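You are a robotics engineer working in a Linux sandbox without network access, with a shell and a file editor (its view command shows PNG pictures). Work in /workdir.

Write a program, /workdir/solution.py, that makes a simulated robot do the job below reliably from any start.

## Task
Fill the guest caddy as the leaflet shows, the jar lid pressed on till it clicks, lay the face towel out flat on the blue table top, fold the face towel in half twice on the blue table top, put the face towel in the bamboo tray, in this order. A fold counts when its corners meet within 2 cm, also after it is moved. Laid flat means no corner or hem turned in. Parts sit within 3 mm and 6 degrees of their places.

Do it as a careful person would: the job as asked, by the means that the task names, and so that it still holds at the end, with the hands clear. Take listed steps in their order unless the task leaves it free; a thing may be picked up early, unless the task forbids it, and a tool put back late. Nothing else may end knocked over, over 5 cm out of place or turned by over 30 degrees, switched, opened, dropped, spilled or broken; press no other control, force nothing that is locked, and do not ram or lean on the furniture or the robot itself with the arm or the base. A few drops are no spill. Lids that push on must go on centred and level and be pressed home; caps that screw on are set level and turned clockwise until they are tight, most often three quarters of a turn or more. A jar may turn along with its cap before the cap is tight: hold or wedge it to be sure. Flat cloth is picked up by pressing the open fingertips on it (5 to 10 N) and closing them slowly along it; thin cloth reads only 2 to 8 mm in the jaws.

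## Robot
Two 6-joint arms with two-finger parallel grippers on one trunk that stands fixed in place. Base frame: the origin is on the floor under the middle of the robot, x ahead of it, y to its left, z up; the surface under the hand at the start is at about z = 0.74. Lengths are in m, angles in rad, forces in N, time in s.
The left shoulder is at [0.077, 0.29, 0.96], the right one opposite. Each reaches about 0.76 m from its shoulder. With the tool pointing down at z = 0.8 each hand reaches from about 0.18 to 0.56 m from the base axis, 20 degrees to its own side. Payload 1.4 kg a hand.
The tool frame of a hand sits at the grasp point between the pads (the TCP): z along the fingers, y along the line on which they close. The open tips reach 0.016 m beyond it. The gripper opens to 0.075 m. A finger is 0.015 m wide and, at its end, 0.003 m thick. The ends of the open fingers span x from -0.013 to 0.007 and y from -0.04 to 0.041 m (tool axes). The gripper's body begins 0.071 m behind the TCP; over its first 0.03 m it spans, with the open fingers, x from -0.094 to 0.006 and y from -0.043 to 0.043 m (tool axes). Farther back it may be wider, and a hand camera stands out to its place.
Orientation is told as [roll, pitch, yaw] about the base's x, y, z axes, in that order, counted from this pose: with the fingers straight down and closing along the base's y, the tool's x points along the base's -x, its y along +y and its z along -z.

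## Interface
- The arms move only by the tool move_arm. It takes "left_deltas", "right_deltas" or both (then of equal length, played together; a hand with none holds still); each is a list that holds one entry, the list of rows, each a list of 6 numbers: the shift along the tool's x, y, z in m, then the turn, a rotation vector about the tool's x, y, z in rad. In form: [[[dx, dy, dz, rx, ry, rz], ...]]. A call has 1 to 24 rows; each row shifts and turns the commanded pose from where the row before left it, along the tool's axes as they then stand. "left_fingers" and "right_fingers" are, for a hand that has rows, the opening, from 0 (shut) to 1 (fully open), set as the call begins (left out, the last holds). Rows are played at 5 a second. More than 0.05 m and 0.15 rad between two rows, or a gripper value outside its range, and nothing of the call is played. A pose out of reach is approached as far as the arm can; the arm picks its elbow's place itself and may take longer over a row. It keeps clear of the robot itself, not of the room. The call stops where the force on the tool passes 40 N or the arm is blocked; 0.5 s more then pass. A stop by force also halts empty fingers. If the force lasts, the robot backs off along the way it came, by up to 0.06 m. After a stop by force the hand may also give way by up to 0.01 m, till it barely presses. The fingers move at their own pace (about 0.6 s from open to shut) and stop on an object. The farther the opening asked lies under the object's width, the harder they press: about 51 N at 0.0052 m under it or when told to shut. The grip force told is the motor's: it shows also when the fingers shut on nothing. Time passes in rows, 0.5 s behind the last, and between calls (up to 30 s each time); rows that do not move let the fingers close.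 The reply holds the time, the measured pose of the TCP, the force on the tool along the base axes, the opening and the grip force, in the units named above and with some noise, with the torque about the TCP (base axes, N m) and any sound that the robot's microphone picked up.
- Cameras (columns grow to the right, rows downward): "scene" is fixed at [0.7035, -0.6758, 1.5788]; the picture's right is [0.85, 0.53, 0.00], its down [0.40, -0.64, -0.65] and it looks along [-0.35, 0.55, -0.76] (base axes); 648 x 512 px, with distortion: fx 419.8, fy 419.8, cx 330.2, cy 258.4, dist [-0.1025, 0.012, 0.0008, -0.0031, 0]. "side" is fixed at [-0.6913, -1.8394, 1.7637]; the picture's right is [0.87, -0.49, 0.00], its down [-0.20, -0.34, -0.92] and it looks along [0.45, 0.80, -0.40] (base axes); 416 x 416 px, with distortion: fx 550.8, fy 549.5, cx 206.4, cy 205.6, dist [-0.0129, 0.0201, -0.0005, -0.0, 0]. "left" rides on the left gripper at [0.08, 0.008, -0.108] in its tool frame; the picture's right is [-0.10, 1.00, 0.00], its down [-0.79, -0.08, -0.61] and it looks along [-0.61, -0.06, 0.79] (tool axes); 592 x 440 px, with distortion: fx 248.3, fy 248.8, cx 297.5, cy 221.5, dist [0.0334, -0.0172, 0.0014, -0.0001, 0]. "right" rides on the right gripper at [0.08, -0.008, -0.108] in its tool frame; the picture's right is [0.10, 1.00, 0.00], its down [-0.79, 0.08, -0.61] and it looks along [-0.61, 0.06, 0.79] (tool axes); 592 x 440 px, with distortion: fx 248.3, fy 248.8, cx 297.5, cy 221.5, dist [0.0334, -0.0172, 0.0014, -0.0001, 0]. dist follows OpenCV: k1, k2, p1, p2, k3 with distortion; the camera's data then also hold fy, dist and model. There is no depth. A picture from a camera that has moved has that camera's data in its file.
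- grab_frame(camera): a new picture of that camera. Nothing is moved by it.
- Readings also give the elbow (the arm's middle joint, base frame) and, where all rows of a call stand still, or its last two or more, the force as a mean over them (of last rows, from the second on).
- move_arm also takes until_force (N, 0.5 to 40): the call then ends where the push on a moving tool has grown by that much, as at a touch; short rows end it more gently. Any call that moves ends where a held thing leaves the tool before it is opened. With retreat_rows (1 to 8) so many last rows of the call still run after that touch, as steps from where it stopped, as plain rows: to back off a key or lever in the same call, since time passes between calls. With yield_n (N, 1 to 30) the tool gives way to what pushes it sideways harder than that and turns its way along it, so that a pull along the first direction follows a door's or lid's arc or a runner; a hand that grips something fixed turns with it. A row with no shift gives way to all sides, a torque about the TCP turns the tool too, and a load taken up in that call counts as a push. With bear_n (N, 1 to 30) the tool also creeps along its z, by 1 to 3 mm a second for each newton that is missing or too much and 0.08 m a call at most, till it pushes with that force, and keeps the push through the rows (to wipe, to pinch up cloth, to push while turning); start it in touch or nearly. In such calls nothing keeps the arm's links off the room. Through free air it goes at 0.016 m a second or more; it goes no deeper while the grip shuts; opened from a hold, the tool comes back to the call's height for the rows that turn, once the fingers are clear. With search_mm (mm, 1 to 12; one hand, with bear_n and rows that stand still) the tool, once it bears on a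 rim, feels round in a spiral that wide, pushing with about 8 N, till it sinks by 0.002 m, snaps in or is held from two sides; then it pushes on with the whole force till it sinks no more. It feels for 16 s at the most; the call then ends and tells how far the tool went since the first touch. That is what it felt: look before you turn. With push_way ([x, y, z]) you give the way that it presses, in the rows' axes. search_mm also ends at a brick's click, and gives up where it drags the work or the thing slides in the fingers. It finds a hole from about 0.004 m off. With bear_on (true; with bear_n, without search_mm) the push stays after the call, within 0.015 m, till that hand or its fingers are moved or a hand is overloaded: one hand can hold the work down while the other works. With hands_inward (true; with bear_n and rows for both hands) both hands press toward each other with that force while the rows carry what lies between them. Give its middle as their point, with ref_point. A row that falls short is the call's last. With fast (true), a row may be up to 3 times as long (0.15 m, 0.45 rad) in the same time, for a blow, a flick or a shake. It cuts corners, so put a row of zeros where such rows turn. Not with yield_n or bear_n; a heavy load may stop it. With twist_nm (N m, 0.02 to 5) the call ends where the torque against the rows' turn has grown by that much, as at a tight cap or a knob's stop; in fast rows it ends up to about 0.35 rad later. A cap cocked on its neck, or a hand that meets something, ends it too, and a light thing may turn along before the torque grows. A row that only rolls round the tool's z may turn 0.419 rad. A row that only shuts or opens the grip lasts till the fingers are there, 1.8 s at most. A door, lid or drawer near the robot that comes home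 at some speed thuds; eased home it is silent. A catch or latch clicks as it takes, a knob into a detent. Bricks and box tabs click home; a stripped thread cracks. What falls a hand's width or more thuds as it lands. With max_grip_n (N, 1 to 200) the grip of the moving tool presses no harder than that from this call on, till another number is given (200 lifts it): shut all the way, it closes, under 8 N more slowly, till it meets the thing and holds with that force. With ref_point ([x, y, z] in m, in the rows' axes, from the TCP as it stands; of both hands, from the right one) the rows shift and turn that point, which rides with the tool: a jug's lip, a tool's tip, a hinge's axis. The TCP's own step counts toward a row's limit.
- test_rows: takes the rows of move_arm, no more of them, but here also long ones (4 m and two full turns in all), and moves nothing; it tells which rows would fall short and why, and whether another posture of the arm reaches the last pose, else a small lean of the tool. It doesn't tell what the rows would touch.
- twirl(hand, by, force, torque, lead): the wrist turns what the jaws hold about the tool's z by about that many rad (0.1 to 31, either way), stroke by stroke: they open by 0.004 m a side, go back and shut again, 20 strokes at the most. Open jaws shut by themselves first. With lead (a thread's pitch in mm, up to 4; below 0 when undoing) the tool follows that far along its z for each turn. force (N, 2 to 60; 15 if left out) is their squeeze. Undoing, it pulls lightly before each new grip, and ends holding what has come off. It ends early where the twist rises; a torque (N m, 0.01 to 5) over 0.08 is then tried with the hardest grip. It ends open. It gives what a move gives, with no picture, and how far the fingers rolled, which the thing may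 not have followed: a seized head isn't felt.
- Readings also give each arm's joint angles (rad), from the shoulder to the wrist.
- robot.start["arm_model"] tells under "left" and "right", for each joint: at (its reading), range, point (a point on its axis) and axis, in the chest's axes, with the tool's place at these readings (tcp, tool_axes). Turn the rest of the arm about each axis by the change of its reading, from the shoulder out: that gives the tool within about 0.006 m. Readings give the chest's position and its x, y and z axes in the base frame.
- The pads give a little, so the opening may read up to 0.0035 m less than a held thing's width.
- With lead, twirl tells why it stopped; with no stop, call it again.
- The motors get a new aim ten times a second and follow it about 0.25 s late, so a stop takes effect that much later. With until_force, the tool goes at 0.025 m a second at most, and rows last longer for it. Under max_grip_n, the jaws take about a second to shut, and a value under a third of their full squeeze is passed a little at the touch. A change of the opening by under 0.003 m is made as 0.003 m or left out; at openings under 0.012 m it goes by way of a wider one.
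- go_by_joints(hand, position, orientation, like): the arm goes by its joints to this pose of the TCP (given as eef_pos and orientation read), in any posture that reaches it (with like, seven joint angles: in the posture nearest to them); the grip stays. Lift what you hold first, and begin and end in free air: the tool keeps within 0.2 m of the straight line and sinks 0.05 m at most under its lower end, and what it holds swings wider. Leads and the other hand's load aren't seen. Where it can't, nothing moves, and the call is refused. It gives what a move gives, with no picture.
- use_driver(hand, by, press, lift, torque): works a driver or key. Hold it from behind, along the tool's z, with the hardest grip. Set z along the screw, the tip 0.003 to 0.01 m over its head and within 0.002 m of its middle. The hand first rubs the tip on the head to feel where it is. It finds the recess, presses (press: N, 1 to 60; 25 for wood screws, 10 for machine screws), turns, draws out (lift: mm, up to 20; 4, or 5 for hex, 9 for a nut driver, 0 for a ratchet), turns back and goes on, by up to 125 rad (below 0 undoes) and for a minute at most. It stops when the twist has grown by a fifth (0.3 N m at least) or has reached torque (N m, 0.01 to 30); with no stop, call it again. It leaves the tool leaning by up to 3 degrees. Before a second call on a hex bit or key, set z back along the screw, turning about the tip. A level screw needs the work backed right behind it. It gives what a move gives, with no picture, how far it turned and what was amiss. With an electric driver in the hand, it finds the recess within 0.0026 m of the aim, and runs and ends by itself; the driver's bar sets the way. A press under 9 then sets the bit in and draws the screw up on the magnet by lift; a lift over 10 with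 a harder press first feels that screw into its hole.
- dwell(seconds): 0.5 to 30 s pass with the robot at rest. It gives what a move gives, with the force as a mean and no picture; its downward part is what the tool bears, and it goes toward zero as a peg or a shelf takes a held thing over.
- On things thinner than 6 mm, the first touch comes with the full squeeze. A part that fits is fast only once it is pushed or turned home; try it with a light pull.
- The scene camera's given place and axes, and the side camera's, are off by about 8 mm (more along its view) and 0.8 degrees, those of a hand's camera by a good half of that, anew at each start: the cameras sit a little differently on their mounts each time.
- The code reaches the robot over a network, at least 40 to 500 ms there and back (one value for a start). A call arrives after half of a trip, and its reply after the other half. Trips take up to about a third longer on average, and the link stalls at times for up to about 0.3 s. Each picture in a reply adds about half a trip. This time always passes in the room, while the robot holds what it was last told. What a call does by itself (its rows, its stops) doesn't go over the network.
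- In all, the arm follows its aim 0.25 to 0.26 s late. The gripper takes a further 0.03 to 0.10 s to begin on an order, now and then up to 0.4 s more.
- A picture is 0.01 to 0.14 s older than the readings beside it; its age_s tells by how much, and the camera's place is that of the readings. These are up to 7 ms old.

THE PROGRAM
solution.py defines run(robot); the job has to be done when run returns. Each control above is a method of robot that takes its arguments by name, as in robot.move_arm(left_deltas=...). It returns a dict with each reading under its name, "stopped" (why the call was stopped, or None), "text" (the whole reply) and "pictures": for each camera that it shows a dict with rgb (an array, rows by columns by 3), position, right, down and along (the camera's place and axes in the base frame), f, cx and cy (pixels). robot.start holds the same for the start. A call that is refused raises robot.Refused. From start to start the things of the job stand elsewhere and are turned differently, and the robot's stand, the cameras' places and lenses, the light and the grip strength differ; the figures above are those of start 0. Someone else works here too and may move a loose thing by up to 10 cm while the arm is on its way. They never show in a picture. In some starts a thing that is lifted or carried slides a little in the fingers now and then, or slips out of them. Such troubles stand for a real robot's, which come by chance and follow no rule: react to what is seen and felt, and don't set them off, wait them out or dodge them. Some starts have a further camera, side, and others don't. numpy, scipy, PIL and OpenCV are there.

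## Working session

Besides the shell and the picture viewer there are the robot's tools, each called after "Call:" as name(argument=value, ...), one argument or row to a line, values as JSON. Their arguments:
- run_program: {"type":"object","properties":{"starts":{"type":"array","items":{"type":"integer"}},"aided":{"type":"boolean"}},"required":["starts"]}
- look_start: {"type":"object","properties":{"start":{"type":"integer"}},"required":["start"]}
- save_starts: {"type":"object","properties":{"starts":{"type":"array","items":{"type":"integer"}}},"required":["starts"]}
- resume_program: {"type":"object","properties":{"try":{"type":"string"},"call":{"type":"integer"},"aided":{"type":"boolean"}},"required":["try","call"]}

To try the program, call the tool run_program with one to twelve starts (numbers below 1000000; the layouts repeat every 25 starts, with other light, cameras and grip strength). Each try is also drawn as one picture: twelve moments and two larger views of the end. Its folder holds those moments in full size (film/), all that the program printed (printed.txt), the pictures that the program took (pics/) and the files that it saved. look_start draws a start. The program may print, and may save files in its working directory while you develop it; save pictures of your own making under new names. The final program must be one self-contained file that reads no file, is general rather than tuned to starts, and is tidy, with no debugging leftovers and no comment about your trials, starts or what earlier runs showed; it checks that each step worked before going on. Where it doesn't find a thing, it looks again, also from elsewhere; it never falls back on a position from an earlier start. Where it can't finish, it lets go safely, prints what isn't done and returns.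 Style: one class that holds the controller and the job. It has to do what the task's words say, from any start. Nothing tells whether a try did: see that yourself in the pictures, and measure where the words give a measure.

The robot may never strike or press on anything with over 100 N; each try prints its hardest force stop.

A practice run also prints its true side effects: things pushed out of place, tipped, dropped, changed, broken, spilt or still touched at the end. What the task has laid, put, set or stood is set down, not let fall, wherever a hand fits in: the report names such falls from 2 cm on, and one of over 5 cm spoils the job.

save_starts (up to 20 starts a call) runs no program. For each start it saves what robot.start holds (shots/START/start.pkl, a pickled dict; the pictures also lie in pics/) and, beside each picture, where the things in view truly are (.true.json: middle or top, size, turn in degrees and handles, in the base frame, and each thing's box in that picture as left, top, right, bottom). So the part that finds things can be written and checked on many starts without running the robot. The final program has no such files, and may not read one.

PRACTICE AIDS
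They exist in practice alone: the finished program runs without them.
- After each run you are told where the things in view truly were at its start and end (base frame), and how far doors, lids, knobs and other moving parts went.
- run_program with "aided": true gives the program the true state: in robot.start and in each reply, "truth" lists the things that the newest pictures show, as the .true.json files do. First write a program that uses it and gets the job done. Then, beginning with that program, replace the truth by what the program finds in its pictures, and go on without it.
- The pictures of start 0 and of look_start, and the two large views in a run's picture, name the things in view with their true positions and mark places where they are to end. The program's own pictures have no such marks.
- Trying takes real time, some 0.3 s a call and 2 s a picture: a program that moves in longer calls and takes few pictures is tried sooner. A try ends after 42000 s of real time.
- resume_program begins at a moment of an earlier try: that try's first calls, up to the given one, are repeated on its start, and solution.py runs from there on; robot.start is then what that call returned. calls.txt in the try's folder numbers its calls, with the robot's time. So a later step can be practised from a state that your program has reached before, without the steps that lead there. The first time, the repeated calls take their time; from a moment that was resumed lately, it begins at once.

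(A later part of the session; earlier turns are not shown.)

```bash
cd /workdir; cat dev/harness.py; cat dev/spy.py; cat dev/xw.py; cat dev/g4.py; cat dev/seq.sh dev/lg.sh; ls runs | tail -30
```

```text
# ============================================================================ DEV HARNESS
import pickle, time, traceback, inspect
np.set_printoptions(precision=3, suppress=True, linewidth=200)
_LOG = open('log.txt', 'w')
_T = [0.0, 0]; EXTRA = {}
def log(*a):
    print('[%d %.0f]' % (_T[1], _T[0]), *a, file=_LOG, flush=True)
class Tap:
    def __init__(s, robot):
        s.r = robot; s.start = robot.start; s.Refused = robot.Refused; s.calls = []; s.truth = robot.start.get('truth')
    def __getattr__(s, name):
        f = getattr(s.r, name)
        def call(**kw):
            t0 = time.process_time()
            r = f(**kw)
            _T[1] += 1; _T[0] = r.get('time_s', _T[0])
            if r.get('truth'): s.truth = r['truth']
            rr = dict(r)
            if r.get('pictures'):
                rr['pictures'] = {c: {**p, 'rgb': cv2.imencode('.png', np.ascontiguousarray(p['rgb']))[1]} for c, p in r['pictures'].items()}
            s.calls.append((name, kw, rr))
            if r.get('stopped'): log('STOP', r['stopped'])
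            for line in r['text'].split('\n'):
                if 'heard' in line or 'first touch' in line or 'out of reach' in line: log('TEXT', line[:300])
            return r
        return call
    def thing(s, name):
        return next((t for t in s.truth or [] if t['name'] == name), None)
def tapped(main):
    def run(robot):
        tap = Tap(robot)
        try:
            main(tap)
        except Exception:
            log(traceback.format_exc()); print(traceback.format_exc()[-90:])
        pickle.dump(dict(start=robot.start, calls=tap.calls, **EXTRA), open('log.pkl', 'wb'))
    return run

TRUE_NAME = dict(dish='soap dish', soap='guest soap', jar='balm jar', lid='jar lid', bottle='lotion bottle', mug='tooth mug', caddy='guest caddy', tray='bamboo tray')
def mm(v): return np.round(np.asarray(v) * 1000, 1).tolist()
def true_of(J, name):
    t = next((t for t in J.robot.truth or [] if t['name'] == TRUE_NAME[name] and 'centre' in t), None)
    return t and (np.array([*t['centre'][:2], t['foot_top_z'][0]]), np.radians(t['yaw'] + 90), t['tilt'])
def versus(J, name):
    t, th = true_of(J, name), J.things.get(name)
    if not t or not th: return f'{name} none'
    per = SHAPES[name].period
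    return f"{name} {mm(th.p - t[0])}" + (' %.1fdeg' % np.degrees(wrap(heading(th.axes[:, 0]) - t[1], min(per, np.pi))) if per else '')
def in_seat(J, name):
    t, c = true_of(J, name), true_of(J, 'caddy')
    if not t or not c: return 'no truth'
    return f"T {mm((t[0] - c[0]) @ yawed(c[1]) - [0, SEATS[name][0], SEATS[name][1]])} yaw {np.degrees(wrap(t[1] - c[1], np.pi)):.0f} tilt {t[2]}"
def spy(name, say):
    if not hasattr(GuestCaddyJob, name): return
    f = getattr(GuestCaddyJob, name)
    def g(self, *a, **k):
        try: r = f(self, *a, **k)
        except Trouble as e:
            if not getattr(e, 'told', 0): log('TROUBLE in', name, e); e.told = 1
            raise
        try: s = say(self, r, *a, **k)
        except Exception as e: s = 'spy error %r' % e
        if s is not None: log(name, s)
        return r
    setattr(GuestCaddyJob, name, g)
def short(r): return r and {k: np.round(v, 3).tolist() for k, v in vars(r).items() if isinstance(v, (float, int, np.floating))}
FIT = [None]
_fc = fit_closely
def fit_closely(*a, **k):
    FIT[:] = _fc(*a, **k), FIT[0]; return FIT[0]
SETTLE = [0, 0]
_settle = GuestCaddyJob.settle
def settle(J, h, pose, *a, **k):
    SETTLE[:] = _T[1], mm(J.pose(h)[0] - pose[0]); return _settle(J, h, pose, *a, **k)
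GuestCaddyJob.settle = settle
def fitted(): return f'share {FIT[0].share:.2f} n {FIT[0].count}'
spy('find', lambda J, r, names, *a, **k: [versus(J, n) for n in J.things] + [J.table_front])
spy('see_part', lambda J, r, views, n, *a: f'{n} ' + ('%.2f z%.3f' % (J.things[n].score, J.things[n].p[2]) + ' LYING' * int(lies(n, J.things[n])) if r else 'NOT FOUND'))
spy('fit_part', lambda J, r, v, n, *a: f'{versus(J, n)} {fitted()} tilt {np.degrees(tilt_of(J.things[n].axes)):.0f} {v.landmarks}')
spy('plan_hold', lambda J, r, n, *a, **k: f'{n} {r and (HOLDS[n].grips + HOLDS[n].righting).index(r.grip)} {short(r)}' if inspect.stack()[2].function == 'approach' else None)
spy('see_held', lambda J, r, v, n: f'{n} ' + ' '.join(f"{'*' * int(norm(v.tcp + v.tool @ J.held[n].p - f.p) < 1e-6)}{f.share:.2f}/{f.count} {np.round(np.r_[f.twist[:3] @ v.tool, f.twist[3:] @ v.tool][[1, 3, 5]] * 1000).astype(int).tolist()}" for f in FIT[1::-1]) + f' {v.landmarks} E {mm((v.tcp + v.tool @ J.held[n].p - J.seat(n).p) @ J.seat(n).axes)} {in_seat(J, n)}')
spy('settle', lambda J, r, h, pose, *a, **k: f'tries {_T[1] - SETTLE[0]} err {mm(J.pose(h)[0] - pose[0])} from {SETTLE[1]} ' + ''.join(in_seat(J, n) for n in J.held) if len(J.seated) < 6 and 'dish' in J.things else None)
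spy('grip', lambda J, r, o, *a, **k: [(J.reading[h + '_opening'], J.reading[h + '_finger_force']) for h in o] if len(J.seated) < 6 else None)
spy('go', lambda J, r, h, *p, **k: f"press {k['press']} err {mm(J.pose(h)[0] - p[-1][0])} F {J.force(h)} " + ''.join(in_seat(J, n) for n in J.held) if k.get('press') else None)
spy('goes_home', lambda J, r, n, *a: f'{n} {r}')
spy('set_down', lambda J, r, n, *a: f'{versus(J, n)}')
spy('make_room', lambda J, r, n, *a: f'{n} {r}')
spy('move', lambda J, r, paths, *a, **k: ('carry ' + str([np.round(p * 1000).astype(int).tolist() for p, _ in paths['left']])) if J.held and inspect.stack()[2].function == 'travel' and len(paths['left']) > 1 else None)
for _n in ('travel', 'pick', 'approach', 'stand_up', 'insert', 'free_hand'): spy(_n, lambda J, r, *a, **k: None)
spy('check_seated', lambda J, r, n: f'DONE {n} {in_seat(J, n)} est {mm((J.things[n].p - J.seat(n).p) @ J.seat(n).axes)} {versus(J, "caddy")}')
_free = GuestCaddyJob.free_hand
def free_hand(J):
    if J.held or getattr(J, 'last_free', None) == len(J.seated):
        J.robot.grab_frame(camera='scene'); log('SCENE', [(t['name'].split()[-1], mm(t['centre']), t['tilt']) for t in J.robot.truth or [] if t['name'] in TRUE_NAME.values() and 'centre' in t])
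    J.last_free = len(J.seated)
    return _free(J)
GuestCaddyJob.free_hand = free_hand
STATES = {}
_look = GuestCaddyJob.look
def look(self, hand):
    STATES[_T[1] + 1] = pickle.dumps({k: v for k, v in vars(self).items() if k not in ('robot', 'arms') and k != 'reading'} | {'reading': {k: v for k, v in self.reading.items() if k not in ('pictures', 'text')}})
    pickle.dump(STATES, open('states.pkl', 'wb'))
    return _look(self, hand)
GuestCaddyJob.look = look

import os, re, functools, zlib
def im(v): return (np.asarray(v) * 1000).round().astype(int).tolist()
def jaws(J): return mm([J.reading[h + '_opening'] for h in HANDS])
def tw(J):
    J.robot.grab_frame(camera='scene'); t = J.robot.thing('face towel')
    return None if t is None else np.array(t['own_corners'])
def rel(J, tag):
    c = tw(J)
    if c is None: return log(tag, 'no truth')
    d = norm(c[:, None, :2] - c[:, :2])
    log(tag, im(c), 'open', J.robot.thing('face towel')['lies_open'], 'near', im(np.sort(d, 1)[:, 1]), 'wide', im(d.max()), jaws(J), [im(J.tip(h)) for h in HANDS if J.tip(h)[2] < .795])
    return c
STEP = ['', 0]
def stage(name, tag):
    f = getattr(GuestCaddyJob, name)
    def g(J, *a, **k):
        STEP[:] = tag, 0
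        if tag == 'lay': log('LAY', {h: (im(o.take.tip[:2]), o.take.attitude.round(2).tolist(), o.put.attitude[:2].round(2).tolist()) for h, o in a[0].items()})
        else: log('STEP', tag, a[2:] if tag == 'tug' else '')
        try: return f(J, *a, **k)
        except Trouble as e: log('TROUBLE', tag, e); raise
        finally: rel(J, tag + '.end')
    setattr(GuestCaddyJob, name, g)
for n, t in dict(lay='lay', tug='tug', fold_once='f1', fold_again='f2', put_in_tray='tray', put_cloth_down='down').items(): stage(n, t)
def after(name, tags):
    f = getattr(GuestCaddyJob, name)
    def g(J, *a, **k):
        r = f(J, *a, **k); STEP[1] += 1
        if STEP[0] in tags and inspect.stack()[1].function != 'let_slip': rel(J, '%s.%s%d' % (STEP[0], name[0], STEP[1]))
        return r
    setattr(GuestCaddyJob, name, g)
after('pinch', ('lay', 'f1', 'tug')); after('scoop', ('f2', 'even', 'tray')); after('carry', ('f2', 'even', 'tray'))
def _seen(J, cl, *a):
    q = quadrangle(cl); rel(J, 'look')
    return f"neat {[n for n, lie in enumerate((FLAT, HALF, QUARTER, STORED)) if neat_corners(cl, lie) is not None]} seen {cl.seen.mean():.2f} area {cl.area:.4f} " + (f"{im(q.corners)} sides {im(q.sides)} missing {im(q.missing)} misfit {im(q.misfit)} rag {[im(raggedness(cl, q.corners, i)) for i in (1, 2, 3)] if q.missing.max() < .03 else ''}" if q else '') + f" hems {[round(float(h.doubt), 1) for h in sorted(hems(cl), key=lambda h: h.doubt)[:3]]}"
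spy('see_towel', _seen)
def _logged(f):
    def g(v, c, *a, **k):
        r = f(v, c, *a, **k); log('near', v.hand, im(r), im(r - c.xy)); return r
    return g
near_corner = _logged(near_corner); square_corner = _logged(square_corner)
LIMIT = [14]
_see = GuestCaddyJob.see_towel
def see_towel(J, *a):
    LIMIT[0] -= 1
    if LIMIT[0] < 0: raise SystemError('limit')
    return _see(J, *a)
GuestCaddyJob.see_towel = see_towel
def start_number(robot):
    m = re.search(r'start(\d+)', os.getcwd()); log('cwd', os.getcwd())
    return int(m.group(1)) if m else zlib.crc32(repr(robot.start['left_joint angles']).encode() + repr(robot.start['right_eef_pos']).encode())
def vary(name, **k):
    log('VARIANT', name, k); setattr(GuestCaddyJob, name, functools.partialmethod(getattr(GuestCaddyJob, name), **k))
def towel_job(robot):
    J = GuestCaddyJob(robot)
    J.find(['caddy', 'tray'], HANDS)
    for n in SEATS:
        t = true_of(J, n)
        if t: J.things[n] = Record(p=t[0], axes=yawed(t[1]))
    return J
# cycles: variants and offsets (f ahead, o inward) after f1, f2 and in the tray
import re,glob,ast,sys,numpy as np
N=np.linalg.norm; ROWS=[]
def I(v): return np.round(v).astype(int).tolist()
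for d in sorted(sum((glob.glob('/workdir/runs/%s_start*'%r) for r in sys.argv[1:]),[])):
    s=d.split('start')[-1]; c=None; r=None
    for l in open(d+'/log.txt'):
        m=re.match(r'\[(\d+) \d+\] (\S+) (\[\[.*?\]\]) open (\S+) .*wide (\d+) \[(.*?)\] (.*)',l)
        if 'VARIANT slant' in l or ('STEP f1' in l and (r is None or 'o' in r)):
            r=dict(s=s,call=l[1:l.index(' ')],slant=l.split()[-1] if 'VARIANT' in l else '-'); ROWS.append(r)
        if 'STEP f1' in l:
            k=np.argsort(np.arctan2(*(c-c.mean(0))[:,1::-1].T)); o=np.roll(k,-np.argmin(c[k,:2]@[1,-1])); c0=c[o,:2]; r['o']=o[[1,2,3,0]]
            u0=c0[0]-c0[1]+c0[3]-c0[2]; u0/=N(u0); r['skew']=((c0[2]+c0[3]-c0[0]-c0[1])/2)@u0
        if r is None: 
            if m: c=np.array(ast.literal_eval(m[3]),float)
            continue
        for v in ('short','roll'):
            if 'VARIANT '+v in l: r[v]=l.split()[-1]
        if '] GAP' in l: w=l.split(); r['g'+w[3]]=int(w[-3])
        if not m: continue
        c=np.array(ast.literal_eval(m[3]),float)
        if 'o' not in r: continue
        E=c[r['o']]
        if m[2]=='f1.p1':
            r['j1']=m[6].replace(' ',''); tips=np.array(ast.literal_eval(m[7]))[:,:2]; a0=np.array([u0[1],-u0[0]])
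            if len(tips)==2: r['off']=I([(tips[0]-(c0[0]+c0[3])/2)@a0,(tips[1]-(c0[1]+c0[2])/2)@a0])
        if m[2]=='f1.end' and 'j1' in r:
            u=(E[2]+E[3]-E[0]-E[1])[:2]; u/=N(u); A=np.array([[u[1],-u[0]],u]); r['R']=I((E[1]-E[0])[:2]@A.T); r['L']=I((E[2]-E[3])[:2]@A.T)
        if m[2]=='f2.s1': r['j2']=m[6].split()[-1]
        if m[2]=='tray.s1': r['j4']=m[6].split()[-1]
        if m[2]=='f2.end': r['f2']=(int(m[5]),I(((E[1:]-E[0])[:,:2]@A.T).T),I(E[:,2]-740))
        if m[2]=='tray.end': r['tr']=(int(m[5]),I(((E[1:]-E[0])[:,:2]@np.array([[0,-1],[1,0]]).T).T),I(E[:,2]-745))
if __name__=='__main__':
  for r in sorted(ROWS,key=lambda r:r['slant']):
    g=lambda k:str(r.get(k,'')).replace(' ','')
    print('%s@%-3s %s sk%3d off%-7s j%-7s R%-9s L%-9s'%(r['s'],r['call'],r['slant'],r.get('skew',0),g('off'),g('j1'),g('R'),g('L')),*(['|',g('short')[3:],'j'+g('j2'),g('f2'),'g'+g('gtable')] if 'f2' in r else []),*(['|',g('roll'),'j'+g('j4'),g('tr'),'g'+g('gtray')] if 'tr' in r else []))
#!/bin/bash
# seq.sh RUN: one line per start with the steps and how open the towel lay after each
for d in /workdir/runs/${1}_start*; do echo -n "${d##*start}: "; grep -E '^\[[0-9]+ [0-9]+\] ([a-z0-9]+\.end|END|TROUBLE [a-z0-9]+ )' $d/log.txt | grep -v 'TROUBLE in' | sed -E 's/^\[([0-9]+) [0-9]+\] (f2|tray)\.end .*wide ([0-9]+).*/\2@\1(w\3)/; s/^\[([0-9]+) [0-9]+\] f1\.end .*near \[([0-9, ]+)\].*/f1@\1(\2)/; s/^\[([0-9]+) [0-9]+\] ([a-z0-9]+)\.end .*open ([0-9.]+) .*/\2@\1(\3)/; s/^\[[0-9 ]+\] TROUBLE.*/!/; s/^\[[0-9 ]+\] END.*wide ([0-9]+).*/END(w\1)/; s/, /,/g' | tr '\n' ' '; echo; done
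#!/bin/bash
# lg.sh RUN pattern width starts...
r=$1; pat=$2; w=$3; shift 3
for d in /workdir/runs/${r}_start*; do s=${d##*start}; if [ $# -gt 0 ] && [[ ! " $* " =~ " $s " ]]; then continue; fi; echo "== $s"; grep -E "$pat" $d/log.txt | sed 's/array//g; s/np.float64//g; s/, /,/g' | cut -c1-$w; done
076_start601
076_start626
076_start651
076_start676
077_start676
078_start676
079_start556
079_start581
079_start590
079_start606
079_start615
079_start631
079_start640
079_start656
079_start665
079_start681
079_start690
079_start701
080_start706
080_start715
080_start726
080_start731
080_start740
080_start751
080_start756
080_start765
080_start776
080_start781
080_start790
080_start801
```

```bash
cd /workdir/dev; python g4.py 080 079 | grep -E 'S4|S0' | sort -t'|' -k2 | cut -c1-220; ./lg.sh 080 'BITE|VARIANT short' 100 | paste -s | sed 's/==/\n==/g' | cut -c1-400
```

```text
665@397 wipe0 sk  0 off[0,0]   j4.1,4.6 R[6,4]     L[0,4]     | S0/25 j3.6 (235,[[6,6,33],[9,-14,219]],[3,6,13,3]) g
681@331 wipe1 sk  0 off[-2,-2] j3.8,3.8 R[10,-3]   L[5,-3]    | S0/25 j3.8 (28,[[10,10,5],[-3,-12,15]],[3,8,17,20]) g
681@98  wipe1 sk  0 off[1,0]   j3.8,3.2 R[6,-2]    L[8,-2]    | S0/25 j3.8 (37,[[7,17,20],[-2,3,31]],[3,7,23,25]) g
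606@257 wipe1 sk  2 off[-1,6]  j3.0,3.7 R[3,-1]    L[6,-1]    | S0/25 j4.0 (20,[[4,-1,-4],[-1,-13,6]],[3,9,15,24]) g
631@200 wipe0 sk  1 off[-2,0]  j3.9,3.2 R[6,0]     L[6,-1]    | S0/25 j4.0 (31,[[6,12,4],[0,-5,26]],[3,13,19,20]) g
615@171 wipe0 sk  0 off[-2,-3] j3.8,3.8 R[2,-4]    L[6,-6]    | S0/25 j4.2 (23,[[5,23,16],[-2,-4,10]],[3,9,9,20]) g
581@96  wipe0 sk -5 off[-1,-7] j3.8,3.2 R[6,-2]    L[7,-3]    | S0/25 j4.2 (37,[[6,4,-1],[-2,-21,16]],[3,7,20,21]) g
590@382 wipe0 sk -7 off[2,-5]  j4.0,4.0 R[21,7]    L[11,10]   | S0/25 j4.3 (37,[[23,23,8],[12,-25,7]],[3,3,3,32]) g
701@358 wipe0 sk -8 off[-1,-2] j3.7,3.9 R[8,-3]    L[4,-3]    | S0/25 j4.4 (25,[[8,-4,-8],[-4,-17,8]],[3,9,15,21]) g
631@456 wipe1 sk -4 off[3,0]   j3.7,3.7 R[7,-6]    L[5,-2]    | S0/25 j4.8 (30,[[8,3,-3],[-4,-16,13]],[3,8,20,20]) g
615@398 wipe1 sk -7 off[4,-7]  j4.2,4.2 R[4,-2]    L[5,-1]    | S0/25 j4.9 (28,[[5,-4,-5],[0,-18,11]],[3,8,24,24]) g
590@48  wipe1 sk 10 off[-7,-1] j4.0,4.0 R[17,12]   L[3,8]     | S0/50 j3.3 (53,[[16,13,13],[14,-5,47]],[3,3,8,21]) g
740@127 0.05 sk  1 off[1,1]   j4.0,4.0 R[5,0]     L[4,-1]    | S0/50 j3.6 (201,[[5,1,37],[9,-12,186]],[3,6,7,3]) g
715@104 0.1 sk  0 off[-1,-2] j4.3,4.0 R[7,-4]    L[1,-3]    | S0/50 j3.6 (38,[[6,7,2],[-3,-15,22]],[3,7,15,21]) g9
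765@203 0.2 sk  1 off[-5,-2] j4.0,4.0 R[5,0]     L[5,-4]    | S0/50 j3.7 (202,[[7,8,24],[10,-6,196]],[3,6,9,6]) g
690@222 wipe0 sk  2 off[-2,-3] j4.1,4.6 R[4,-2]    L[8,-3]    | S0/50 j3.8 (31,[[4,-4,-16],[-2,-22,8]],[3,8,3,20]) g
781@365 0.1 sk -6 off[2,-5]  j3.9,3.6 R[11,10]   L[-9,7]    | S0/50 j3.9 (35,[[11,15,18],[11,-7,28]],[3,4,22,30]) g
606@46  wipe1 sk 10 off[-2,-5] j4.0,3.7 R[9,11]    L[6,5]     | S0/50 j4.0 (34,[[8,14,5],[10,-10,23]],[3,5,6,31]) g
706@69  0.2 sk -6 off[-2,-4] j3.8,3.2 R[9,-2]    L[12,-2]   | S0/50 j4.1 (18,[[9,12,2],[-2,-6,10]],[3,7,11,23]) g19 | 0.3 j8.7 (21,[[11,18,13],[-10,-10,4]],[3,8,13,22]) g18
556@105 wipe1 sk -2 off[0,-1]  j3.9,3.1 R[5,-5]    L[7,-4]    | S0/50 j4.2 (17,[[6,12,7],[-5,-6,10]],[3,9,22,23]) g
781@219 0.1 sk -1 off[2,-3]  j3.9,3.9 R[6,-2]    L[8,-7]    | S0/50 j4.2 (18,[[5,7,-1],[-2,-6,11]],[3,8,14,21]) g15 | 0.3 j8.1 (17,[[6,14,14],[-9,-10,4]],[3,8,13,22]) g16
756@75  0.1 sk -4 off[1,-3]  j3.9,3.9 R[10,-4]   L[10,-5]   | S0/50 j4.2 (25,[[10,5,-12],[-5,-14,5]],[3,6,17,33]) g
726@518 0.05 sk  0 off[-2,-3] j3.8,3.8 R[14,9]    L[-5,10]   | S0/50 j4.2 (28,[[14,11,11],[10,-10,18]],[4,3,13,27]) g35 | 0.3 j8.8 (27,[[7,3,11],[7,-13,13]],[3,4,4,25]) g
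690@48  wipe1 sk  8 off[-1,2]  j4.1,3.6 R[9,9]     L[5,4]     | S0/50 j4.3 (26,[[10,7,5],[14,-3,22]],[3,7,9,28]) g
751@66  0.2 sk -3 off[0,2]   j3.6,3.8 R[3,2]     L[4,0]     | S0/50 j4.8 (24,[[4,-4,-3],[2,-12,12]],[3,8,28,23]) g25 | 0.3 j9.2 (23,[[7,6,4],[-6,-17,6]],[3,8,20,25]) g26
756@463 0.1 sk -8 off[2,-5]  j3.9,3.9 R[6,-6]    L[7,-7]    | S0/50 j4.9 (29,[[7,1,-8],[-5,-5,20]],[3,8,17,51]) g27 | 0.3 j9.4 (20,[[12,18,14],[-9,-8,7]],[3,5,9,26]) g19
776@179 0.2 sk -3 off[-1,1]  j3.6,3.7 R[6,2]     L[6,-3]    | S0/50 j5.1 (18,[[5,-4,-4],[1,-5,13]],[3,8,22,24]) g18 | 0.3 j10.2 (18,[[5,-2,-1],[-5,-11,7]],[3,8,19,23]) g18
801@440 0.1 sk  2 off[-4,-3] j3.8,2.9 R[8,2]     L[8,-1]    | S0/50 j5.1 (28,[[8,7,5],[2,-14,14]],[3,8,19,22]) g28 | 0.3 j9.3 (30,[[9,9,15],[-4,-18,11]],[3,7,11,20]) g30
615@47  wipe1 sk 10 off[-1,4]  j4.9,4.2 R[3,5]     L[3,4]     | S0/50 j5.3 (65,[[2,9,17],[6,-10,54]],[3,8,8,23]) g
715@426 0.05 sk -6 off[2,-2]  j3.7,3.7 R[1,-5]    L[4,-5]    | S0/62 j3.9 (16,[[2,1,-5],[-6,-5,10]],[3,8,15,23]) g15 | 0.3 j9.7 (19,[[2,8,9],[-8,-3,10]],[3,7,10,24]) g18
706@412 0.2 sk  0 off[-1,-1] j3.8,3.8 R[8,4]     L[4,1]     | S0/62 j4.1 (24,[[8,10,14],[4,-5,19]],[3,5,16,21]) g25 | 0.3 j8.4 (31,[[13,18,20],[4,-2,24]],[3,5,18,13]) g
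726@280 0.1 sk 10 off[-6,2]  j3.8,3.8 R[7,7]     L[-2,5]    | S0/62 j4.2 (21,[[7,9,13],[7,-2,16]],[3,6,10,28]) g18 | 0.3 j9.1 (25,[[1,2,13],[0,-7,15]],[3,9,13,30]) g
781@70  0.2 sk-10 off[3,-3]  j3.6,3.0 R[5,-7]    L[9,-8]    | S0/62 j4.2 (32,[[5,-7,-10],[-7,-31,-3]],[3,7,7,31]) g37
776@332 0.2 sk  3 off[-1,1]  j3.2,3.7 R[7,5]     L[4,0]     | S0/62 j4.3 (18,[[7,-1,3],[3,-11,7]],[3,8,14,20]) g21 | 0.3 j9.0 (26,[[9,3,14],[1,-15,9]],[3,9,11,20]) g
751@278 0.05 sk  2 off[-1,0]  j3.4,3.6 R[-2,-14]  L[12,-10]  | S0/62 j4.4 (26,[[-1,-5,-15],[-13,-25,-7]],[3,9,14,25]) g19 | 0.3 j8.8 (25,[[-5,-7,-10],[-13,-24,-9]],[3,7,10,22]) g17
726@68  0.05 sk  1 off[3,0]   j3.8,3.8 R[8,2]     L[7,5]     | S0/62 j4.6 (21,[[7,8,3],[2,-8,12]],[3,7,14,22]) g23 | 0.3 j9.5 (20,[[7,5,8],[-3,-11,9]],[3,8,10,22]) g24
731@105 0.1 sk -3 off[4,-1]  j3.6,3.9 R[6,-3]    L[7,-3]    | S0/62 j4.7 (35,[[6,1,6],[-2,-30,5]],[3,8,22,20]) g37
706@248 0.05 sk  0 off[-4,-4] j3.8,3.8 R[8,5]     L[6,1]     | S0/62 j4.9 (20,[[8,4,8],[5,-15,3]],[3,8,15,23]) g3 | 0.3 j7.8 (27,[[8,-7,12],[4,-19,-1]],[215,225,242,255]) g
765@47  0.2 sk 10 off[-5,0]  j3.7,4.0 R[8,7]     L[11,4]    | S0/62 j5.0 (19,[[8,8,9],[7,-10,9]],[3,4,8,24]) g21 | 0.3 j8.5 (21,[[8,11,16],[2,-10,10]],[3,6,7,25]) g22
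656@268 wipe1 sk  4 off[0,-3]  j3.5,3.8 R[12,-3]   L[6,1]     | S4/25 j4.3 (38,[[16,10,4],[5,-1,36]],[3,8,22,21]) g
581@266 wipe1 sk -3 off[-3,3]  j4.0,3.5 R[6,-1]    L[5,-3]    | S4/25 j4.5 (40,[[7,6,4],[4,0,39]],[3,11,27,22]) g
656@71  wipe0 sk -5 off[0,0]   j3.5,3.8 R[11,-4]   L[7,-3]    | S4/25 j7.8 (29,[[13,14,8],[-3,1,25]],[3,8,30,38]) g
690@470 wipe1 sk  3 off[1,-3]  j3.8,3.6 R[6,2]     L[8,-1]    | S4/25 j8.2 (16,[[6,3,-5],[2,-9,5]],[3,8,27,30]) g
640@234 wipe1 sk -3 off[0,-3]  j3.9,4.8 R[5,-2]    L[5,-3]    | S4/25 j8.2 (35,[[5,-10,-10],[1,-7,28]],[3,8,25,21]) g
556@422 wipe1 sk -4 off[-2,-5] j3.9,3.9 R[6,-4]    L[5,-5]    | S4/25 j9.1 (16,[[6,4,0],[-3,-9,6]],[3,8,16,31]) g
631@47  wipe0 sk  6 off[0,-6]  j3.9,3.2 R[137,-60] L[-1,22]   | S4/50 j (262,[[139,86,71],[-59,166,194]],[3,3,8,7]) g
790@116 0.05 sk -9 off[4,-1]  j3.7,4.0 R[4,-8]    L[8,-5]    | S4/50 j10.5 (14,[[6,-1,-5],[-5,-9,5]],[3,9,21,26]) g12 | 0.3 j9.0 (15,[[5,1,5],[-7,-13,1]],[3,7,11,27]) g14
731@352 0.1 sk -1 off[0,-4]  j3.9,3.9 R[3,-4]    L[9,-7]    | S4/50 j3.4 (31,[[3,-4,-12],[-3,8,24]],[3,8,18,21]) g30
590@180 wipe0 sk  1 off[3,-1]  j4.6,4.6 R[6,3]     L[3,3]     | S4/50 j4.3 (30,[[5,0,0],[4,-4,26]],[3,8,23,21]) g
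731@228 0.05 sk -8 off[0,-1]  j3.9,4.2 R[-9,-12]  L[9,-15]   | S4/50 j4.4 (30,[[-9,-12,-20],[-13,1,15]],[4,8,15,21]) g31
790@309 0.2 sk -2 off[0,-1]  j4.7,3.7 R[6,-6]    L[10,-7]   | S4/50 j7.7 (21,[[6,5,-5],[-3,-13,6]],[3,10,17,24]) g19 | 0.3 j9.6 (14,[[4,5,3],[-5,-11,3]],[3,7,12,28]) g17
756@311 0.05 sk -5 off[0,0]   j3.6,3.9 R[5,-4]    L[10,-10]  | S4/50 j8.1 (18,[[4,-1,-9],[-3,-11,5]],[3,11,19,23]) g19 | 0.3 j9.6 (21,[[6,6,6],[-14,-20,-9]],[3,9,18,24]) g13
765@367 0.2 sk -2 off[3,1]   j4.0,4.5 R[9,0]     L[-1,-2]   | S4/50 j8.3 (18,[[8,5,4],[0,-13,5]],[3,8,15,22]) g18 | 0.3 j8.8 (14,[[6,8,8],[1,-12,2]],[3,8,12,40]) g20
701@70  wipe0 sk -3 off[-2,2]  j3.7,3.9 R[8,3]     L[2,2]     | S4/50 j8.5 (18,[[8,15,14],[4,-5,11]],[3,4,15,24]) g
740@250 0.1 sk -6 off[3,-3]  j4.3,4.0 R[4,-2]    L[4,-7]    | S4/50 j8.6 (19,[[4,-2,-6],[-1,-13,6]],[3,10,17,30]) g17 | 0.3 j9.4 (15,[[5,1,-1],[-4,-13,2]],[3,9,12,24]) g16

== 706	[90 189] VARIANT short ...S0/50	[98 199] BITE [34,-48] pitch 0.45	[124 233] BITE [57,3] pitch 0.45	[267 536] VARIANT short ...S0/62	[275 547] BITE [30,-60] pitch 0.45	[306 593] BITE [58,0] pitch 0.45	[432 849] VARIANT short ...S0/62	[440 860] BITE [33,-57] pitch 0.45	[471 905] BITE [54,1] pitch 0.45	
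== 715	[123 260] VARIANT short ...S0/50	[129 269] BITE [22,-46] pitch 0.45	[447 976] VARIANT short ...S0/62	[456 988] BITE [18,-58] pitch 0.45	[482 1029] BITE [58,3] pitch 0.45	
== 726	[87 164] VARIANT short ...S0/62	[95 174] BITE [36,-59] pitch 0.15	[122 208] BITE [62,5] pitch 0.0	[303 558] VARIANT short ...S0/62	[310 568] BITE [40,-62] pitch 0.0	[341 615] BITE [61,5] pitch 0.0	[543 1012] VARIANT short ...S0/50	[552 1027] BITE [42,-49] pitch 0.15	[583 1073] BITE [62,7] pitch 0.0	
== 731	[124 252] VARIANT short ...S0/62	[132 262] BITE [34,-60] pitch 0.45	[249 500] VARIANT short ...S4/50	[259 512] BITE [34,-52] pitch 0.6	[373 736] VARIANT short ...S4/50	[383 749] BITE [37,-54] pitch 0.6	
== 740	[150 300] VARIANT short ...S0/50	[158 311] BITE [24,-43] pitch 0.6	[269 566] VARIANT short ...S4/50	[279 580] BITE [32,-48] pitch 0.6	[303 616] BITE [58,1] pitch 0.45	
== 751	[89 161] VARIANT short ...S0/50	[97 172] BITE [36,-52] pitch 0.15	[121 202] BITE [61,5] pitch 0.0	[298 532] VARIANT short ...S0/62	[306 543] BITE [39,-67] pitch 0.15	[332 576] BITE [59,5] pitch 0.0	
== 756	[95 194] VARIANT short ...S0/50	[103 204] BITE [35,-45] pitch 0.45	[333 680] VARIANT short ...S4/50	[344 698] BITE [35,-50] pitch 0.6	[369 729] BITE [57,4] pitch 0.3	[484 967] VARIANT short ...S0/50	[492 977] BITE [33,-46] pitch 0.45	[518 1016] BITE [57,3] pitch 0.3	
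== 765	[66 153] VARIANT short ...S0/62	[74 167] BITE [21,-56] pitch 0.45	[98 210] BITE [54,2] pitch 0.45	[224 514] VARIANT short ...S0/50	[231 526] BITE [29,-46] pitch 0.45	[386 911] VARIANT short ...S4/50	[396 928] BITE [33,-47] pitch 0.6	[422 974] BITE [57,1] pitch 0.45	
== 776	[202 443] VARIANT short ...S0/50	[208 454] BITE [35,-53] pitch 0.15	[233 493] BITE [63,5] pitch 0.0	[351 754] VARIANT short ...S0/62	[357 764] BITE [39,-68] pitch 0.0	[383 810] BITE [61,5] pitch 0.0	
== 781	[93 206] VARIANT short ...S0/62	[101 219] BITE [34,-59] pitch 0.45	[240 539] VARIANT short ...S0/50	[246 548] BITE [33,-48] pitch 0.45	[274 592] BITE [56,3] pitch 0.45	[391 855] VARIANT short ...S0/50	[398 870] BITE [34,-43] pitch 0.45	
== 790	[135 290] VARIANT short ...S4/50	[145 305] BITE [31,-47] pitch 0.6	[172 344] BITE [55,-2] pitch 0.45	[328 669] VARIANT short ...S4/50	[338 684] BITE [31,-47] pitch 0.6	[369 745] BITE [62,1] pitch 0.45	
== 801	[463 954] VARIANT short ...S0/50	[471 966] BITE [37,-53] pitch 0.15	[498 1006] BITE [65,8] pitch 0.0
```

```bash
cd /workdir/dev; ./seq.sh 080 | cut -c1-420; ./lg.sh 080 'TROUBLE|reach' 140 | grep -v 'TROUBLE in'
```

```text
706: lay@33(0.96) lay@57(1.0) f1@86(12,9,9,12) f2@108(w18) tray@133(w21) END(w21) down@157(0.4) tug@158(0.4) down@181(0.35) tug@182(0.35) lay@210(0.68) lay@237(0.99) f1@263(6,9,9,6) f2@285(w20) ! tray@311(w27) down@316(0.28) down@328(0.28) down@351(0.35) tug@352(0.35) lay@377(0.53) lay@401(1.0) f1@428(9,4,4,9) f2@450(w24) tray@480(w31) down@500(0.44) tug@501(0.44) 
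715: down@38(0.41) tug@39(0.41) lay@63(0.97) lay@93(1.0) f1@119(3,8,8,3) f2@139(w38) down@160(0.38) tug@161(0.38) lay@187(0.55) lay@218(1.0) f1@248(18,20,20,18) down@279(0.32) tug@280(0.32) lay@306(0.51) down@331(0.41) tug@332(0.41) lay@356(0.83) lay@387(0.98) lay@413(0.99) f1@443(5,6,6,5) f2@464(w16) tray@491(w19) END(w19) 
726: down@34(0.72) tug@35(0.72) lay@57(1.0) f1@83(9,8,8,9) f2@104(w21) tray@131(w20) END(w20) ! tug@142(0.27) down@164(0.38) tug@165(0.38) down@186(0.47) tug@187(0.47) lay@212(0.81) lay@241(0.84) lay@269(1.0) f1@299(5,5,10,10) f2@319(w21) tray@350(w25) down@368(0.53) tug@369(0.53) lay@393(0.83) lay@416(0.99) lay@446(0.87) lay@482(0.96) lay@508(0.99) f1@536(11,16,16,11) f2@561(w28) tray@592(w27) 
731: down@34(0.45) tug@35(0.45) lay@65(0.93) lay@92(1.0) f1@120(8,6,6,8) f2@142(w35) down@165(0.4) tug@166(0.4) lay@192(0.69) lay@217(0.99) f1@245(15,17,17,15) f2@269(w30) down@288(0.45) tug@289(0.45) lay@313(0.78) lay@341(1.0) f1@369(12,5,5,12) f2@392(w31) down@412(0.56) tug@413(0.56) lay@438(0.9) lay@464(1.0) f1@494(20,20,20,20) down@517(0.42) tug@518(0.42) 
740: down@37(0.44) tug@38(0.44) ! lay@60(0.46) down@63(0.47) lay@91(1.0) lay@116(1.0) f1@146(4,5,5,4) f2@167(w201) down@189(0.36) tug@190(0.36) lay@215(0.54) lay@239(1.0) f1@265(4,8,8,4) f2@287(w19) tray@312(w15) END(w15) down@337(0.45) tug@338(0.45) lay@364(0.58) lay@392(1.0) f1@418(27,16,16,27) down@440(0.4) tug@441(0.4) down@460(0.39) tug@461(0.39) 
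751: down@33(0.7) tug@34(0.7) lay@56(1.0) f1@85(4,4,4,4) f2@105(w24) tray@130(w23) END(w23) down@155(0.42) tug@156(0.42) lay@180(0.65) lay@204(0.94) lay@245(0.9) lay@270(1.0) f1@294(14,16,16,14) f2@315(w26) tray@341(w25) END(w25) down@365(0.44) tug@366(0.44) ! lay@376(0.44) down@379(0.44) down@402(0.45) tug@403(0.45) down@422(0.47) tug@423(0.47) lay@458(0.73) lay@490(1.0) lay@517(1.0) lay@542(0.99) 
756: lay@37(0.97) lay@63(0.99) f1@91(11,11,11,11) f2@111(w25) down@132(0.47) tug@133(0.47) lay@161(0.58) lay@189(1.0) f1@217(12,17,17,12) down@239(0.4) tug@240(0.4) lay@271(0.57) lay@298(1.0) f1@326(6,14,14,6) f2@353(w18) tray@378(w21) END(w21) down@401(0.38) tug@402(0.38) lay@425(0.57) lay@450(0.99) f1@480(10,8,8,10) f2@502(w29) tray@527(w20) END(w20) 
765: lay@37(0.99) f1@62(12,11,11,12) f2@82(w19) tray@107(w21) END(w21) down@138(0.42) tug@139(0.42) lay@160(0.88) lay@189(1.0) f1@220(6,6,5,5) f2@240(w202) down@263(0.43) tug@264(0.43) down@287(0.7) tug@288(0.7) ! lay@301(0.7) down@304(0.7) down@330(0.56) tug@331(0.56) lay@357(1.0) f1@382(9,9,2,2) f2@405(w18) tray@431(w14) END(w14) 
776: lay@39(0.57) lay@66(0.99) lay@102(1.0) lay@135(0.98) lay@168(1.0) f1@198(7,6,6,7) f2@217(w18) tray@242(w18) END(w18) down@267(0.44) tug@268(0.44) lay@294(0.6) lay@321(1.0) f1@347(9,4,4,9) f2@365(w18) tray@392(w26) down@426(0.41) tug@427(0.41) down@449(0.47) tug@450(0.47) 
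781: lay@33(0.94) lay@59(0.99) f1@89(12,9,9,12) f2@111(w32) down@132(0.52) tug@133(0.52) down@158(0.5) tug@159(0.5) lay@180(0.78) lay@209(0.99) f1@236(6,11,11,6) f2@256(w18) tray@283(w17) END(w17) down@306(0.49) tug@307(0.49) down@326(0.65) tug@327(0.65) lay@352(0.98) f1@384(12,12,15,15) f2@406(w35) down@428(0.64) tug@429(0.64) lay@452(0.62) 
790: down@38(0.43) tug@39(0.43) lay@65(0.97) lay@106(1.0) f1@131(9,8,8,9) f2@154(w14) tray@181(w15) END(w15) down@204(0.44) tug@205(0.44) lay@268(0.76) lay@299(1.0) f1@324(8,13,13,8) f2@347(w21) tray@378(w14) END(w14) down@401(0.44) tug@402(0.44) lay@438(0.63) lay@469(0.99) 
801: lay@44(0.54) lay@74(0.86) lay@99(0.88) down@122(0.47) tug@123(0.47) ! lay@150(0.44) down@154(0.48) lay@186(0.38) lay@226(0.53) down@251(0.33) tug@252(0.33) lay@275(0.37) lay@303(0.66) lay@331(0.98) lay@367(0.87) lay@396(0.88) lay@429(1.0) f1@459(8,8,8,8) f2@480(w28) tray@507(w30) END(w30) 
== 706
[310 602] TROUBLE tray a layer of the towel has slipped out
[324 632] TEXT right hand out of reach,approached as far as the arm can: row 10 (row 10: the arm would meet the other arm; short by 0.006 m 
[325 632] TEXT right hand out of reach,approached as far as the arm can: row 1 (row 1: the arm would meet the other arm; short by 0.024 m an
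== 715
== 726
[141 236] TROUBLE tug the right hand cannot reach [ 0.405 -0.525  0.815]
[210 378] TEXT left hand out of reach,approached as far as the arm can: row 1 (row 1: the arm can't take that pose from this posture; short 
[391 712] TEXT left hand out of reach,approached as far as the arm can: row 1 (row 1: the arm can't take that pose from this posture; short 
[444 820] TEXT left hand out of reach,approached as far as the arm can: row 1 (row 1: the arm can't take that pose from this posture; short 
== 731
== 740
[59 107] TROUBLE lay the towel is not where it was seen
== 751
[54 94] TEXT left hand out of reach,approached as far as the arm can: row 1 (row 1: the arm can't take that pose from this posture; short by
[178 307] TEXT left hand out of reach,approached as far as the arm can: row 1 (row 1: the arm can't take that pose from this posture; short 
[375 655] TROUBLE lay the towel is not where it was seen
[456 811] TEXT left hand out of reach,approached as far as the arm can: row 1 (row 1: the arm can't take that pose from this posture; short 
== 756
== 765
[300 695] TROUBLE lay the towel is not where it was seen
== 776
== 781
== 790
== 801
[97 205] TEXT left hand out of reach,approached as far as the arm can: row 1 (row 1: the arm can't take that pose from this posture; short b
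[137 296] TEXT left hand out of reach,approached as far as the arm can: row 1 (row 1: the arm would meet the other arm; short by 0.007 m and
[143 301] TEXT right hand out of reach,approached as far as the arm can: row 1 (row 1: the arm would meet the other arm; short by 0.004 m an
[149 311] TEXT left hand out of reach,approached as far as the arm can: row 1 (row 1: the arm would meet the other arm; short by 0.008 m and
[149 311] TROUBLE lay left hand out of reach,approached as far as the arm can
[151 313] TEXT right hand out of reach,approached as far as the arm can: row 1 (row 1: the arm would meet the other arm; short by 0.021 m an
```

```bash
cd /workdir; grep -l -i 'middle' dev/x*.py dev/do*.txt; head -3 dev/x1?.py dev/x2?.py dev/x3?.py dev/x2?r.py | cut -c1-160
```

```text
dev/x2.py
dev/x25.py
dev/x26.py
dev/x27.py
dev/x30.py
dev/x32.py
dev/x33.py
dev/xr.py
==> dev/x10.py <==
def main(robot):
    J = resumed(robot); rel(J, 'half')
    for hand, end, k in ARGS:

==> dev/x11.py <==
def main(robot):
    J = resumed(robot); rel(J, 'half')
    way, inw, yaw = flip3(J, **ARGS[0])

==> dev/x12.py <==
def main(robot):
    J = resumed(robot); rel(J, 'half'); way = np.array([1.0, 0.0])
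    if 'twist' in ARGS:

==> dev/x13.py <==
def main(robot):
    J = resumed(robot); rel(J, 'half'); hand = ARGS.get('hand', 'right'); J.park(OTHER[hand])
    for k, (along, inset, press, opening, pitch, slow) in enumerate(ARGS['tests']):

==> dev/x14.py <==
def main(robot):
    J = resumed(robot); rel(J, 'half'); hand = 'right'; J.park('left')
    for k, (along, roll, opening, pin, depth, wig, press) in enumerate(ARGS['tests']):

==> dev/x20.py <==
def main(robot):
    J = GuestCaddyJob(robot)
    J.do_job(); rel(J, 'END'); log('PARTS', [n + in_seat(J, n)[1:] for n in SEATS])

==> dev/x21.py <==
GuestCaddyJob.do_towel = lambda J: log('LAG', mm(J.sag['left']), mm(J.lag['left']))

==> dev/x22.py <==
SPOIL = {126: 'f1', 131: 'f2', 140: 'tray'}
VETO = []
_neat = neat_corners

==> dev/x23.py <==
# lab: repeated scoops
import json
T_END = 760

==> dev/x24.py <==
# whole jobs and towel cycles with randomised scoops
T_END = 980
RNG = [None]

==> dev/x25.py <==
# whole jobs and towel cycles with randomised slants and scoops
T_END = 1350
RNG = [None]

==> dev/x26.py <==
# towel cycles: wipes and four-layer scoops with variants, laid back on the table, then the real tray
T_END = 900
RNG = [None]

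==> dev/x27.py <==
# towel cycles with variants; the gates are only logged, and the truth decides what goes on
T_END = 900
RNG = [None]; ORDER = [None]

==> dev/x30.py <==
# after each second fold: carries from the table to the table, by several sides and in several ways
T_END = 950
RNG = [None]

==> dev/x32.py <==
# variants of both folds; after each second fold: carries from the table to the table
T_END = 950
RNG = [None]

==> dev/x33.py <==
# towel cycles with variants; the gates are only logged, and the truth decides what goes on
T_END = 950
RNG = [None]

==> dev/x27r.py <==
def stack(J, tag):
    c = tw(J)
    if ORDER[0] is None:

==> dev/x28r.py <==
def stack(J, tag):
    c = tw(J)
    if ORDER[0] is None:

==> dev/x29r.py <==
def stack(J, tag):
    c = tw(J)[ORDER[0]]; L = (c[:, :2] - c[0, :2]) @ AX.T; t = J.tip('right')
    log('%-8s' % tag, 'w', im(norm(c[:, None, :2] - c[:, :2]).max()), 'f', im(L[1:, 0]), 'o', im(L[1:, 1]), 'z', im(c[:, 2] - TABLE), 'BR', im(c[0, :2]), 'j', m
```

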